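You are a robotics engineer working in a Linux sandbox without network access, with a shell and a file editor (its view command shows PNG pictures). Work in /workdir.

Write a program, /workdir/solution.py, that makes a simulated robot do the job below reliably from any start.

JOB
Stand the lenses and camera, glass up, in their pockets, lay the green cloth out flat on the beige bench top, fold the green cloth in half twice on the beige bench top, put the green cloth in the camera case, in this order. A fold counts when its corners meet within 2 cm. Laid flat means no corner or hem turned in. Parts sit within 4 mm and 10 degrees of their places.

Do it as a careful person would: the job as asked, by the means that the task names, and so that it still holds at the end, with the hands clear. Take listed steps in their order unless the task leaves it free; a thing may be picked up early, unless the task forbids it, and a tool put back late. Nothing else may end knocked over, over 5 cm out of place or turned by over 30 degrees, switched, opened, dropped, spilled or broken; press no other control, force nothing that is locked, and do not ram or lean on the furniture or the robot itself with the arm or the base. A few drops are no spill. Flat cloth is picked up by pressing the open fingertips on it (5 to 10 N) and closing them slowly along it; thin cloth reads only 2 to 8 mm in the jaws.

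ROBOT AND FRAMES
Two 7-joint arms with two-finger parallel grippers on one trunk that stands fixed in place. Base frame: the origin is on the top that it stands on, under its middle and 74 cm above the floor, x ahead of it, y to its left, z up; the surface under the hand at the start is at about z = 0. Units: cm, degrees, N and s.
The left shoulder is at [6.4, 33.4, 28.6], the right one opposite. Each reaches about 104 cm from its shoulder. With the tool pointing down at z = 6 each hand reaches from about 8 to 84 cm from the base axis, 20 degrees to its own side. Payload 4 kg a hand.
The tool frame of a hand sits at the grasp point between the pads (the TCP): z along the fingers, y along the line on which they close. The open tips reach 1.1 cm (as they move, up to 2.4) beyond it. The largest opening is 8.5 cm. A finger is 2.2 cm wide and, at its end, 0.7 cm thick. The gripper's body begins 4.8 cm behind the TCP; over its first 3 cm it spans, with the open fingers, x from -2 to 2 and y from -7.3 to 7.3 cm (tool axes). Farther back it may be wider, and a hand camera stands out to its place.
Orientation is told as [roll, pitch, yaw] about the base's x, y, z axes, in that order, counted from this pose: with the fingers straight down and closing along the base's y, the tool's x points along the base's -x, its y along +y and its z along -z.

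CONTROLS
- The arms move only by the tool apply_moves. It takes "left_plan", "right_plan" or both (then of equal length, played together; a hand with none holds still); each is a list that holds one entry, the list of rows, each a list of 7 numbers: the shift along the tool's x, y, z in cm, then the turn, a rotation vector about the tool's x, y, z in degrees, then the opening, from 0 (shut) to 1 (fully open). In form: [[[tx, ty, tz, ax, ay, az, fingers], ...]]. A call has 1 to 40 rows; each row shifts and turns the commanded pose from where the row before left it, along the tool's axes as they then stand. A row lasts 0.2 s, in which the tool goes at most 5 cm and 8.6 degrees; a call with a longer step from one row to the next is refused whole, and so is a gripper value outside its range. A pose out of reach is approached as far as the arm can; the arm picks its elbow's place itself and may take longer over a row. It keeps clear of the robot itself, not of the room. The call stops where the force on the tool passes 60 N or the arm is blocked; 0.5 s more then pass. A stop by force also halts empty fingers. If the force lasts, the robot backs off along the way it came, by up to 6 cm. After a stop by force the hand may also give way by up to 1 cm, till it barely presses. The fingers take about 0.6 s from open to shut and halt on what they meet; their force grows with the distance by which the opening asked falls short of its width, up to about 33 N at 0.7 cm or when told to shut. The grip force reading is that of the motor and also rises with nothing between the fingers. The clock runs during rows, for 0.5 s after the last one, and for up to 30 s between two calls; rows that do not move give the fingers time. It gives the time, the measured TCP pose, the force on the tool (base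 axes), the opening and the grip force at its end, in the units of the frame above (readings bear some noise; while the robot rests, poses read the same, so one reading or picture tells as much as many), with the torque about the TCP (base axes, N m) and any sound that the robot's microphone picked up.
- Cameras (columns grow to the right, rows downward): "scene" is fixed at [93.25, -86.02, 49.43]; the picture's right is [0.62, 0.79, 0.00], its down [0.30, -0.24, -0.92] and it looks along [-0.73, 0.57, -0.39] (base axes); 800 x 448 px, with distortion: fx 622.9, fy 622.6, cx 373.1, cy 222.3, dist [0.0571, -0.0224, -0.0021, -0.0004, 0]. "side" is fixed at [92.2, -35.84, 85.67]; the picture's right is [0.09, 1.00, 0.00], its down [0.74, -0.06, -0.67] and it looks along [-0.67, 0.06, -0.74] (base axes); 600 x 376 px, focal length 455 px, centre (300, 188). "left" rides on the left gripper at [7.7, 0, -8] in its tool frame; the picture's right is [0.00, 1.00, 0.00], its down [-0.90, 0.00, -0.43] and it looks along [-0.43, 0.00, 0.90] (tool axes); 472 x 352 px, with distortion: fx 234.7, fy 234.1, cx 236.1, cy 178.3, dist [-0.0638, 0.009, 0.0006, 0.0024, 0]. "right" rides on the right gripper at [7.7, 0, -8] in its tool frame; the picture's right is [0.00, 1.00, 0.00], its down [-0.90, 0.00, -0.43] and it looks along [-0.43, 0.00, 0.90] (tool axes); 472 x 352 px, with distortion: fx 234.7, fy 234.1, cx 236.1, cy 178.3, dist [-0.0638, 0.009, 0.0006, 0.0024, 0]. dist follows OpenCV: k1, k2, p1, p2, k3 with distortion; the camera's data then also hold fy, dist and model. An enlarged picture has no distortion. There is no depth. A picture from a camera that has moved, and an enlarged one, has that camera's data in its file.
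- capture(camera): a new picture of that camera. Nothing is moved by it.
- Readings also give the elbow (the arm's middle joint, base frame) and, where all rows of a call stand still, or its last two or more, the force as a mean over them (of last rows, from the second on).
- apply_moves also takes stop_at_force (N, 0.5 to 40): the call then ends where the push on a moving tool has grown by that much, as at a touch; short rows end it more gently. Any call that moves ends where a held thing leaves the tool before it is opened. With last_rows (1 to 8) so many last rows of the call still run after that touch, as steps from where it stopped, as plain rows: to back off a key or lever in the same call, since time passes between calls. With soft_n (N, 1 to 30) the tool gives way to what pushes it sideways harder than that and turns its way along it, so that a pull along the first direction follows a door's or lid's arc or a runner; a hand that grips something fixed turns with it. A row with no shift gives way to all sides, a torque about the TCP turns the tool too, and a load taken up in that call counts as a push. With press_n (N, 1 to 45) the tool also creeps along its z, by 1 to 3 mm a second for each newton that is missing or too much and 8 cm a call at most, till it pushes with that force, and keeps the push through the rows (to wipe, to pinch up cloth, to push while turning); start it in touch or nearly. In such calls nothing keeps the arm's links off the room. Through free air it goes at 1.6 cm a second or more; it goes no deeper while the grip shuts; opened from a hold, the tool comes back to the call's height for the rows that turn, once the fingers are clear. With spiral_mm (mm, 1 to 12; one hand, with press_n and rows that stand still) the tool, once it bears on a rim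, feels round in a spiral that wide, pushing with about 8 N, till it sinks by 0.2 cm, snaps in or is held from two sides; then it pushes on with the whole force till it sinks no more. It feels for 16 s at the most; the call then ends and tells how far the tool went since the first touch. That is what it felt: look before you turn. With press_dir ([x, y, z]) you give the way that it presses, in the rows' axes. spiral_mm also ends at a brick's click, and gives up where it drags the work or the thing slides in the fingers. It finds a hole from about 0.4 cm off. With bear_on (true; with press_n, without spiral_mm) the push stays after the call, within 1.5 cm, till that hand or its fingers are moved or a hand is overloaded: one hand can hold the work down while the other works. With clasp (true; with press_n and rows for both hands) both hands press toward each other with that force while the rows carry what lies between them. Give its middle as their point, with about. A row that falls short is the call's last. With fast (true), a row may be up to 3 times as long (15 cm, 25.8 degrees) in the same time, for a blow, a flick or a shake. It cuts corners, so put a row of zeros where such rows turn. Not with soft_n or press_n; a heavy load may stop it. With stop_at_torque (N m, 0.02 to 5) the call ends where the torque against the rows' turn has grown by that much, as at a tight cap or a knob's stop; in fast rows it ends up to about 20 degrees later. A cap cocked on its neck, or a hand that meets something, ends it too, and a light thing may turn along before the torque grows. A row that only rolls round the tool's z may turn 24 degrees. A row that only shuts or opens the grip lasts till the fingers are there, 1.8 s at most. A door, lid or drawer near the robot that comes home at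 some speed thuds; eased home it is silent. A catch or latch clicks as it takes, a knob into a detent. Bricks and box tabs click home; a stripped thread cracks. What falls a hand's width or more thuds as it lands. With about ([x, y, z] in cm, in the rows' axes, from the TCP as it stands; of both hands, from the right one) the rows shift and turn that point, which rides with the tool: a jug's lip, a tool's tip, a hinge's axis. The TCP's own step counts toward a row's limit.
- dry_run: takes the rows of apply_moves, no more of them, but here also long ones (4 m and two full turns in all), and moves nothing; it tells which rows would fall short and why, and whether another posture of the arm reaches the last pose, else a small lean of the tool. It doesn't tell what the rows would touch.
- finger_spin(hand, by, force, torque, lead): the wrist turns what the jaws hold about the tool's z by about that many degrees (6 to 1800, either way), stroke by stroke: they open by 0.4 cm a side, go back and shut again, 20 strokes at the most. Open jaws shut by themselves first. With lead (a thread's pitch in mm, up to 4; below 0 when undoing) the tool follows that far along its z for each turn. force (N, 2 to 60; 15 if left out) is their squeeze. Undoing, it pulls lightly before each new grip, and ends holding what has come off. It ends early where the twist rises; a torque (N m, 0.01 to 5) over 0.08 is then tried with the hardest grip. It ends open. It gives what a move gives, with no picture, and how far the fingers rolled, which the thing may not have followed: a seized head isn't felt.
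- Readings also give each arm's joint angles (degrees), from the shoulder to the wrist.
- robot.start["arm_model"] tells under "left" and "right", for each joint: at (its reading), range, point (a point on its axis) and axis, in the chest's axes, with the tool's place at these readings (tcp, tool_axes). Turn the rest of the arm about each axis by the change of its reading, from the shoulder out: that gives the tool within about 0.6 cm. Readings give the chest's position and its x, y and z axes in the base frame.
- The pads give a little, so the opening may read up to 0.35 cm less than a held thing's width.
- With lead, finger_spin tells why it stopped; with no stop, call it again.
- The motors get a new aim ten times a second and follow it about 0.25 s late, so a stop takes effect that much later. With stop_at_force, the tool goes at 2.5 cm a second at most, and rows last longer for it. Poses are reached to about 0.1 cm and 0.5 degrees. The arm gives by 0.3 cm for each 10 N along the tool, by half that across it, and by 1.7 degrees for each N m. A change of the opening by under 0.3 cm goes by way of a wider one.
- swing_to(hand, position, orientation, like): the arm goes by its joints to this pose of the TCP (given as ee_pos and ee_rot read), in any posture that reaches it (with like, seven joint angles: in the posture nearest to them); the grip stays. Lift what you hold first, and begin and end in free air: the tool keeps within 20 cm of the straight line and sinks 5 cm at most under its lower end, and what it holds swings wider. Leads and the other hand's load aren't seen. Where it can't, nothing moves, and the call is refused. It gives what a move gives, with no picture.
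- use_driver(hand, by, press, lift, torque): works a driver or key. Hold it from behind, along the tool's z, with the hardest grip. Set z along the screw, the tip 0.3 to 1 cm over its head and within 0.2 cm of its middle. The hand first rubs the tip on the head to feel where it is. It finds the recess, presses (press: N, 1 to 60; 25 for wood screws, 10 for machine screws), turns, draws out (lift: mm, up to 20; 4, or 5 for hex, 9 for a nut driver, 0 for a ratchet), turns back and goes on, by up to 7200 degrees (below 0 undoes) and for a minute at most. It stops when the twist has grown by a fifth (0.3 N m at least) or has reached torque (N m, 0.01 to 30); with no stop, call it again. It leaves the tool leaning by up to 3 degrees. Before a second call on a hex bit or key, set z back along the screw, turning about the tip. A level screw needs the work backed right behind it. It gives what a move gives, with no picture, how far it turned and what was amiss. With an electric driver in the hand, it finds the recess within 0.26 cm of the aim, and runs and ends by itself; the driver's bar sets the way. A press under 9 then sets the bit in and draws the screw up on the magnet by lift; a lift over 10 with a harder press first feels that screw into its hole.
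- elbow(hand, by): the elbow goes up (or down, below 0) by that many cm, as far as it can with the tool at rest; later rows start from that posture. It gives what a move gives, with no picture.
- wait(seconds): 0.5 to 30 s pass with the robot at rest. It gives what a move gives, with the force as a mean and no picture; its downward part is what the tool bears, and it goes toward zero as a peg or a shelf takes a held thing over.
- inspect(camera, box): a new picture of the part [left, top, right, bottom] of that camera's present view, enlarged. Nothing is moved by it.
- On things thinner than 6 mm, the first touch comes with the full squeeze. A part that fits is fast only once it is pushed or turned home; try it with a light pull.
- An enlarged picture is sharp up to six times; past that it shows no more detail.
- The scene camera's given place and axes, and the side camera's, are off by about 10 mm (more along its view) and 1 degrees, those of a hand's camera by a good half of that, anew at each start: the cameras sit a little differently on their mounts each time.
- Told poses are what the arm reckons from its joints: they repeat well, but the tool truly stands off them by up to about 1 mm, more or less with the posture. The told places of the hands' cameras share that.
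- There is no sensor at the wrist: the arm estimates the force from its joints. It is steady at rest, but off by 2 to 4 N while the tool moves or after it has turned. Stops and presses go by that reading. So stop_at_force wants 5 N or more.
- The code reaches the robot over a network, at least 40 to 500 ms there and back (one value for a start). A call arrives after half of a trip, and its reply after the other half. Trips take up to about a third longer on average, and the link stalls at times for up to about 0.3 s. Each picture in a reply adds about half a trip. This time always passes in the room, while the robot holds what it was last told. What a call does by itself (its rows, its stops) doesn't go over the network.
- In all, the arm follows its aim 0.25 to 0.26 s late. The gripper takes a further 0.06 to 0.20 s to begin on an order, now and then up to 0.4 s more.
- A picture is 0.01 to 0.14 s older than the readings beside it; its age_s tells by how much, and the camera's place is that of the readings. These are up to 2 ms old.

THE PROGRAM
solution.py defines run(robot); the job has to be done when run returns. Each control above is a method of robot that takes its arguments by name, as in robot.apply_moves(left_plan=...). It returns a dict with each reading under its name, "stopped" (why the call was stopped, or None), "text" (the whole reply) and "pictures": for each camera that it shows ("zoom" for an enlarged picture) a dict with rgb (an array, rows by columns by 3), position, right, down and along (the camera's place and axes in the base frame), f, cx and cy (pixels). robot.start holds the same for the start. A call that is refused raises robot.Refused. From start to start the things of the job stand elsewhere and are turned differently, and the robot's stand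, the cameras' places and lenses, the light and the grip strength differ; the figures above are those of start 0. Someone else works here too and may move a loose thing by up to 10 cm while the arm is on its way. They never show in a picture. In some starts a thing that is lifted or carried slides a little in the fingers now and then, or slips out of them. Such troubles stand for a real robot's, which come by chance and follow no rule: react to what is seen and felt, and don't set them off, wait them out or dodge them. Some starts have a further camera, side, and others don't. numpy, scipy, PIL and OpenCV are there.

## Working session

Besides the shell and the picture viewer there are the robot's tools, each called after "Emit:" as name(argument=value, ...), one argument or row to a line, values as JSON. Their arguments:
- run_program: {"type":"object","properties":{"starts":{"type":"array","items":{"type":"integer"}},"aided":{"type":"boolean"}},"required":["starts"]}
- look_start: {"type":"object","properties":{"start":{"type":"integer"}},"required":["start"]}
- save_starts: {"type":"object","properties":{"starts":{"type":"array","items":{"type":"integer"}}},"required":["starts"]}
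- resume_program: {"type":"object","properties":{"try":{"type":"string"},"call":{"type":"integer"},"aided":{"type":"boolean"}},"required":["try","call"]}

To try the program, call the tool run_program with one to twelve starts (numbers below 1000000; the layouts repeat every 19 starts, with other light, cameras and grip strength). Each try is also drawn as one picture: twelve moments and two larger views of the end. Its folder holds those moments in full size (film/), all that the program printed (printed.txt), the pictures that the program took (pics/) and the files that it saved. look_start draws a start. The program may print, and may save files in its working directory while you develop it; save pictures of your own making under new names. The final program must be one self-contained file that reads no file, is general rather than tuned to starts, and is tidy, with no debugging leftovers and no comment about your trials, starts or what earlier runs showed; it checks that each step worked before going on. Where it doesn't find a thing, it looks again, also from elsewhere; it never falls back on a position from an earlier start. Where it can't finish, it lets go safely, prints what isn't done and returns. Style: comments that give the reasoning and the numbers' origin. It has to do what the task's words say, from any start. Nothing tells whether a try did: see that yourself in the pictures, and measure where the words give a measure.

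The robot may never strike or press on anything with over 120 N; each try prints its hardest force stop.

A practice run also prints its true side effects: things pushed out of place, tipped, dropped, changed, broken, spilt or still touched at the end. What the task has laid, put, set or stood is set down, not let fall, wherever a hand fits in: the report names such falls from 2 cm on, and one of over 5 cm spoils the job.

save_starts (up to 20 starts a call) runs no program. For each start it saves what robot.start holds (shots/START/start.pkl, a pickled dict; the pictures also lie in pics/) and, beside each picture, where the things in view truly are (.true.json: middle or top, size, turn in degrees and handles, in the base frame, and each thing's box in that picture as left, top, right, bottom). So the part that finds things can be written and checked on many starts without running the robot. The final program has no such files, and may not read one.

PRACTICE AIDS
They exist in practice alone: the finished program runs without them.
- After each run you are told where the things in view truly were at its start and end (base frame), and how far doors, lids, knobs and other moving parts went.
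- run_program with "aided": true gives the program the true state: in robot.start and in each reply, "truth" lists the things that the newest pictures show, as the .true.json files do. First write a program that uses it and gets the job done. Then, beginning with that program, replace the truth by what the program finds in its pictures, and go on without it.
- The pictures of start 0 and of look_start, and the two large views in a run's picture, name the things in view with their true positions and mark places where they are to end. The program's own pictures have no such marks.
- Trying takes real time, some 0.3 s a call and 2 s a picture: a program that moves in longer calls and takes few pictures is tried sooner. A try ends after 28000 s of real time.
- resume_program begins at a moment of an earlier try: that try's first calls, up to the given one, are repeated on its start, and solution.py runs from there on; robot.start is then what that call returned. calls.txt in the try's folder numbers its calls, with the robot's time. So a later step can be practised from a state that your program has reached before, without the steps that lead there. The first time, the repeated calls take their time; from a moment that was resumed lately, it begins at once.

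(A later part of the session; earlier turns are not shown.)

View /workdir/dev/m.png

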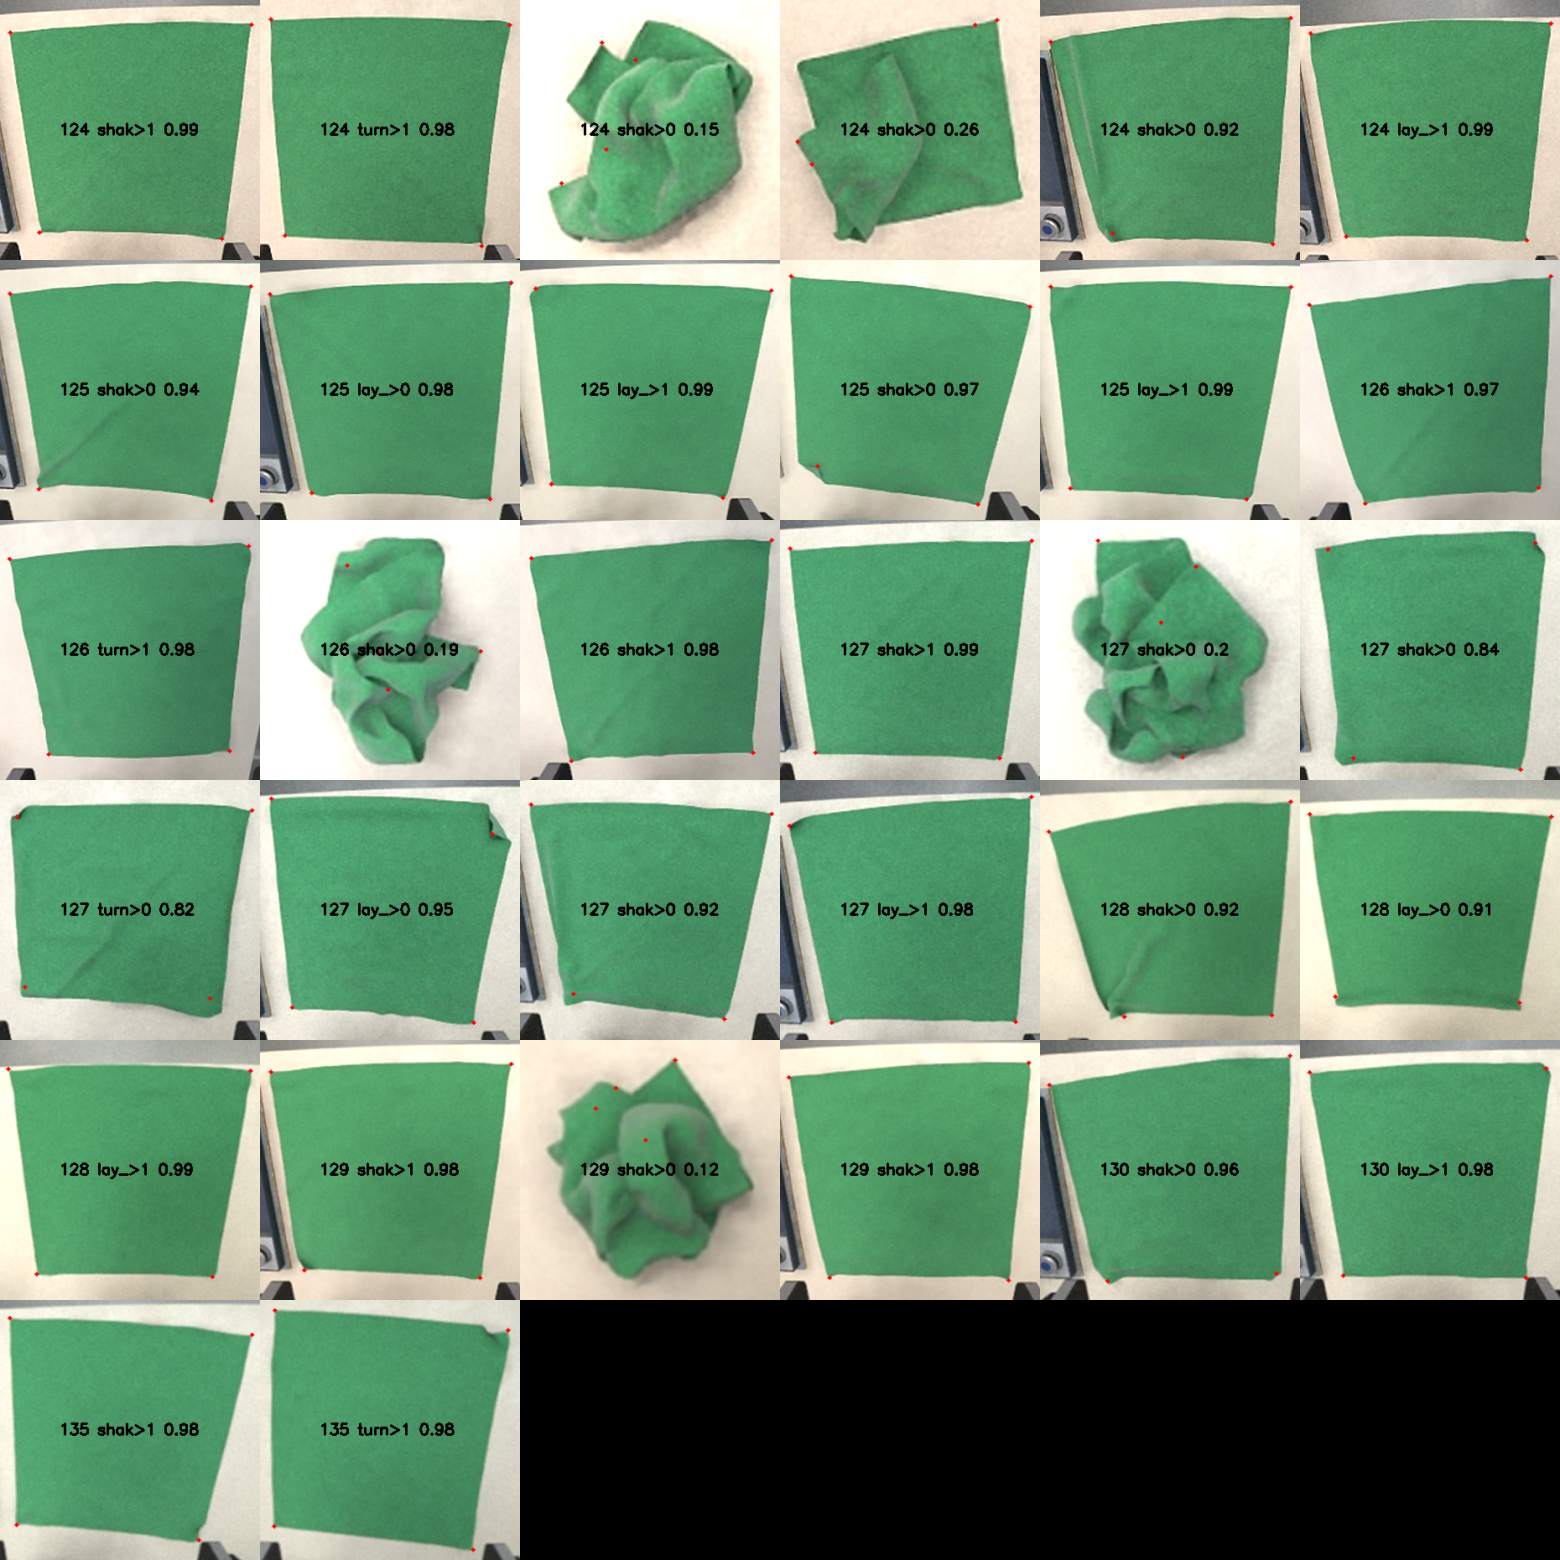

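```bash
cd /workdir && wc -l src/*.py && cat src/g_pinch.py
```

```text
   431 src/a_rig.py
   210 src/b_case.py
   259 src/c_parts.py
   126 src/d_clothsee.py
   200 src/e_scene.py
   258 src/f_stow.py
   206 src/g_pinch.py
   381 src/h_cloth.py
    25 src/i_main.py
  2096 total


# ---------------------------------------------------------------- holding the cloth

# The fingers come down opening cm apart on a line with the bearing way, and meet at spot. At an
# edge the outer one is lower by drop, to reach the bench beside the cloth. route lists the places
# that they are to be carried through, each with the turn (degrees) that they have made by then.
Pinch = collections.namedtuple("Pinch", "spot way opening at_edge drop route")
HOVER = 5.0
# What the shut fingers read: up to 0.03 cm on nothing, up to 0.13 on a fringe that would slip out,
# 0.15 to 0.33 on two to four layers, and over 0.5 if the cloth is wedged across them.
SOMETHING, FIRM, WEDGED = 0.04, 0.135, 0.45


def edge_pinch(place, inward, bite, route=(), drop=0.13):
    """One finger holds the cloth down, bite cm inside its edge; the other sweeps the edge up to it."""
    return Pinch(place + bite * heading(inward), inward, bite + 1.4, True, drop, route)


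def ridge_pinch(spot, across, opening):
    """Both fingers stand on the cloth and push up a ridge between them."""
    return Pinch(spot, across, opening, False, 0.0, ())


def clamp_pose(tip, lean, opening):
    """The right hand's pose, pointing down and toward the robot, with the end of the lower pad at tip."""
    axes = tool_axes(90, lean, 180)
    return tip - axes @ (0, -opening / 2, tip_reach(opening)), axes, opening


class Fingers:
    """Pinches the cloth, carries it and lets it go."""

    def __init__(self, scene):
        self.scene, self.rig = scene, scene.rig

    def tip(self, hand):
        p, axes = self.rig.pose(hand)
        return p + tip_reach(0) * axes[:, 2]

    def holds(self, hand, width=SOMETHING):
        rig = self.rig
        return rig.opening[hand] == 0 and rig.width(hand) > width and rig.squeeze(hand) > 1

    def poses(self, hand, pinch, relief):
        """Costs and poses for touching down, the cheapest first. The tool may only tilt about the
        line on which it closes, so that both fingers touch."""
        way = heading(pinch.way)
        middle = pinch.spot - pinch.at_edge * pinch.opening / 2 * way
        roll = turn(heading(pinch.way - 90), np.degrees(pinch.drop / pinch.opening))
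        options = []
        for flip, tilt in itertools.product((90, -90), range(-48, 49, 4)):
            axes = roll @ turn(way, tilt) @ tool_axes(pinch.way + flip)
            p = middle - axes @ (-np.clip(5 * axes[2, 0], -0.7, 0.7), 0, tip_reach(pinch.opening))
            p[2] = self.scene.case.height(middle) - axes[2, 2] * tip_reach(pinch.opening) + 1.1 * abs(axes[2, 0])
            load = max(strain(hand, p + up * UP, axes) for up in (0, HOVER))
            later = 0
            for place, turned in pinch.route if load < 1.3 else ():
                pose = easy_pose(hand, place, turn(UP, turned) @ axes, pinch.way + turned)
                later = max(later, strain(hand, *pose))
                # A last joint that has to go the long way round would wring the cloth.
                if abs(unwound(hand, *pose)[1] - unwound(hand, p, axes)[1] - turned) > 180:
                    later = 3
            points = posed(hand_skin(round(pinch.opening, 1)), (p, axes))
            blocked = relief.room(points, 0.4) < -0.3 or relief.cramped(points)
            cost = 300 * max(load - 0.97, 0) + 150 * max(later - 0.97, 0) + 2 * load + tilt ** 2 / (20 if pinch.at_edge else 40) + 200 * blocked
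            options.append((cost, (p, axes)))
        return sorted(options, key=lambda option: option[0])

    def plan(self, pinches):
        """The cost of these pinches, and poses for them that keep the two hands apart."""
        rig, relief = self.rig, self.scene.relief()
        options = []
        for hand in HANDS:
            if hand in pinches:
                pinch = pinches[hand]
                follow = pinch.at_edge * pinch.opening / 2 * heading(pinch.way)
                options.append([(cost, (p, axes), arm_balls(hand, p + follow, axes, pinch.opening))
                                for cost, (p, axes) in self.poses(hand, pinch, relief)[:36]])
            else:
                options.append([(0, rig.pose(hand), arm_balls(hand, *rig.pose(hand), rig.width(hand)))])
        cost, left, right = min(((left[0] + right[0] + 20 * max(3 - clearance(left[2], right[2]), 0), left[1], right[1])
                                 for left, right in itertools.product(*options)), key=lambda pair: pair[0])
        return cost, {"left": left, "right": right}

    def approach(self, outline, pinches):
        """Brings each hand named over its pinch; gives the poses, set right by a close look."""
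        cost, poses = self.plan(pinches)
        print("take", pinches, cost, [lean_and_yaw(poses[hand][1]) for hand in pinches])
        if cost > 70 * len(pinches):
            raise Trouble("the cloth can't be reached there")
        for hand in sorted(pinches, reverse=True):
            p, axes = poses[hand]
            self.scene.travel(hand, (p + HOVER * UP, axes), round(pinches[hand].opening, 1), other_stays=True)
            poses[hand] = p + outline.shift_in(self.rig.look(hand), pinches[hand].spot), axes
        return poses

    def take(self, outline, pinches, tries=4):
        """Pinches the cloth with each hand named. A hand that gets no firm hold tries again."""
        poses = self.approach(outline, pinches)
        for roll in (3, -3, 3, -3)[:tries]:
            self.close(pinches, self.touch_down(pinches, poses))
            pinches = {hand: pinch for hand, pinch in pinches.items() if not self.holds(hand, FIRM)}
            if not pinches:
                return
            for hand, pinch in pinches.items():
                p, axes = poses[hand]
                pinches[hand] = pinch._replace(opening=pinch.opening + 0.7)  # a longer stretch buckles sooner
                if pinch.at_edge:  # by turns harder on the bench and on the cloth
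                    poses[hand] = p + 0.35 * heading(pinch.way), turn(heading(pinch.way - 90), roll) @ axes
        self.rig.move({hand: [(*raised(self.rig.pose(hand), up), 4.0) for up in (0, 6)] for hand in pinches})
        raise Trouble("the fingers get no firm hold of the cloth")

    def touch_down(self, pinches, poses):
        """Sets the open fingertips down at these poses. Gives what each hand reads for a push of 8 N."""
        rig = self.rig
        rig.glide({hand: [(*raised(poses[hand], up), pinch.opening) for up in (0.7 + 1.8 * pinch.at_edge, 0.7)]
                   for hand, pinch in pinches.items()}, speed=10, rest=1)
        pushes = {hand: 8 + float(np.clip(rig.force(hand)[2], -2.5, 5)) for hand in pinches}  # nothing is touched yet
        for hand in pinches:
            rig.move({hand: [rig.pose(hand)]}, rest=5, press_n=pushes[hand], press_dir=(-poses[hand][1][2]).tolist())
        return pushes

    def close(self, pinches, pushes):
        """Shuts the fingers along the bench and lifts them off it; those of both hands at once, since
        the cloth follows the first to close."""
        rig, paths = self.rig, {}
        for hand, pinch in pinches.items():
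            p, axes = rig.pose(hand)
            # The tool backs off as the closing tips advance, and at an edge it follows the outer finger.
            paths[hand] = [(p + pinch.at_edge * pinch.opening / 2 * heading(pinch.way)
                            - (tip_reach(0) - tip_reach(pinch.opening)) * axes[:, 2], axes, 0.0)]
        rig.move(paths, speed=3, rest=1, press_n=float(np.mean(list(pushes.values()))),
                 press_dir=unit(-sum(rig.pose(hand)[1][2] for hand in pinches)).tolist())
        for hand in pinches:
            self.tighten(hand)
        rig.move({hand: [raised(rig.pose(hand), 1.2)] for hand in pinches}, speed=3)
        for hand in pinches:
            print("pinch", hand, self.rig.width(hand), self.rig.squeeze(hand), self.tip(hand))

    def tighten(self, hand):
        """Only a first touch under 0.6 cm comes with the full squeeze, so a weak grip is made anew."""
        rig = self.rig
        for up in (0.15, 0.25, 0.25):
            if rig.squeeze(hand) < 14 or rig.width(hand) > WEDGED and up < 0.2:
                print("regrip", rig.width(hand), rig.squeeze(hand))
                rig.move({hand: [(*raised(rig.pose(hand), up), opening) for opening in (rig.width(hand) + 0.4, 0.0)]},
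                         rest=1)

    def slide(self, outline, spot, across, shift, turned):
        """Presses the right hand's open fingertips on the cloth, and shifts and turns it on the bench."""
        rig, pinches = self.rig, {"right": ridge_pinch(spot, across, 8.0)}
        push = self.touch_down(pinches, self.approach(outline, pinches))["right"]
        p, axes = rig.pose("right")
        rig.move({"right": [(p + shift, turn(UP, turned) @ axes)]}, speed=6, rest=1, press_n=push,
                 press_dir=(-axes[2]).tolist())
        rig.move({"right": [raised(rig.pose("right"), 4)]}, speed=10)

    def turn_round(self, middle, goal):
        """Presses the spread cloth at two spots of a diagonal and gives it a quarter turn to the left,
        while its middle goes to goal."""
        rig = self.rig
        ways = {hand: [easy_pose(hand, middle + min(2 * share, 1) * (goal - middle) + 0.4 * UP
                                 + SIDE[hand] * 14 * heading(45 + 90 * share), tool_axes(90 + 90 * share, lean, -90))
                       for share in np.linspace(0, 1, 7)] for hand, lean in (("right", 0), ("left", 20))}
        for hand, way in ways.items():
            self.scene.travel(hand, raised(way[0], HOVER), 0.5, other_stays=True)
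        pushes = self.touch_down(dict.fromkeys(ways, ridge_pinch(middle, 0, 0.5)), {hand: way[0] for hand, way in ways.items()})
        rig.move({hand: [raised(pose, rig.pose(hand)[0][2] - way[0][0][2]) for pose in way[1:]] for hand, way in ways.items()},
                 speed=8, rest=1, press_n=float(np.mean(list(pushes.values()))))
        rig.move({hand: [raised(rig.pose(hand), 7)] for hand in HANDS}, speed=10)

    def clamp(self, edge):
        """Takes the corner that hangs over this point of the bench's edge flat between the right hand's
        pads, with all its layers and without a crease. The lower fingertip goes round under it and
        comes up 0.8 cm before the bench; the tool leans as far as the wrist allows."""
        rig = self.rig
        way = [clamp_pose(edge + (out, 0, up), lean, opening) for out, up, lean, opening in (
            (4.4, 4, 25, 8.5), (4.4, -1.5, 25, 8.5), (3.3, -3.4, 34, 8.5), (0.8, -4.5, 42, 8.5),
            (0.8, 1.1, 37, 8.5), (0.1, 1.1, 35, 5.5), (0.1, 1.1, 33, 2.5), (0.1, 1.1, 30, 0))]
        self.scene.travel("right", way[0][:2])
        rig.glide({"right": way[1:]}, speed=6, rest=1)
        self.tighten("right")
        print("clamp", "right", rig.width("right"), rig.squeeze("right"), self.tip("right"))
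        if not self.holds("right"):
            raise Trouble("the corner isn't in the fingers")

    def carry(self, ways, speed=15, **options):
        """Takes each hand named through its list of steps, each the arguments of easy_pose."""
        self.rig.glide({hand: [easy_pose(hand, np.array(tip, float), *more) for tip, *more in way]
                        for hand, way in ways.items()}, speed=speed, **options)
        if not all(map(self.holds, ways)):
            raise Trouble("the cloth has slipped out")

    def release(self, onward, opening=4.0, smooth=False):
        """Opens each hand named and takes it on by its vector, which tips the held end over and outward.
        With smooth, the trailing finger goes as far again, low enough to stroke it flat."""
        rig, ways = self.rig, {}
        for hand, shift in onward.items():
            low = posed(hand_skin(0.0), rig.pose(hand))[:, 2].min()
            steps = [(1, low - 0.3), (1.4, 0.2), (2, 0.2), (2, 8)] if smooth else [(1, low + 0.3), (1, low + 6)]
            ways[hand] = []
            for far, z in [(0, low + 0.1)] * 3 + steps:
                pose = easy_pose(hand, at_height(self.tip(hand) + far * shift, z), rig.pose(hand)[1])
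                ways[hand].append((*raised(pose, z - posed(hand_skin(opening), pose)[:, 2].min()), opening))
        rig.move(ways, speed=10)
```

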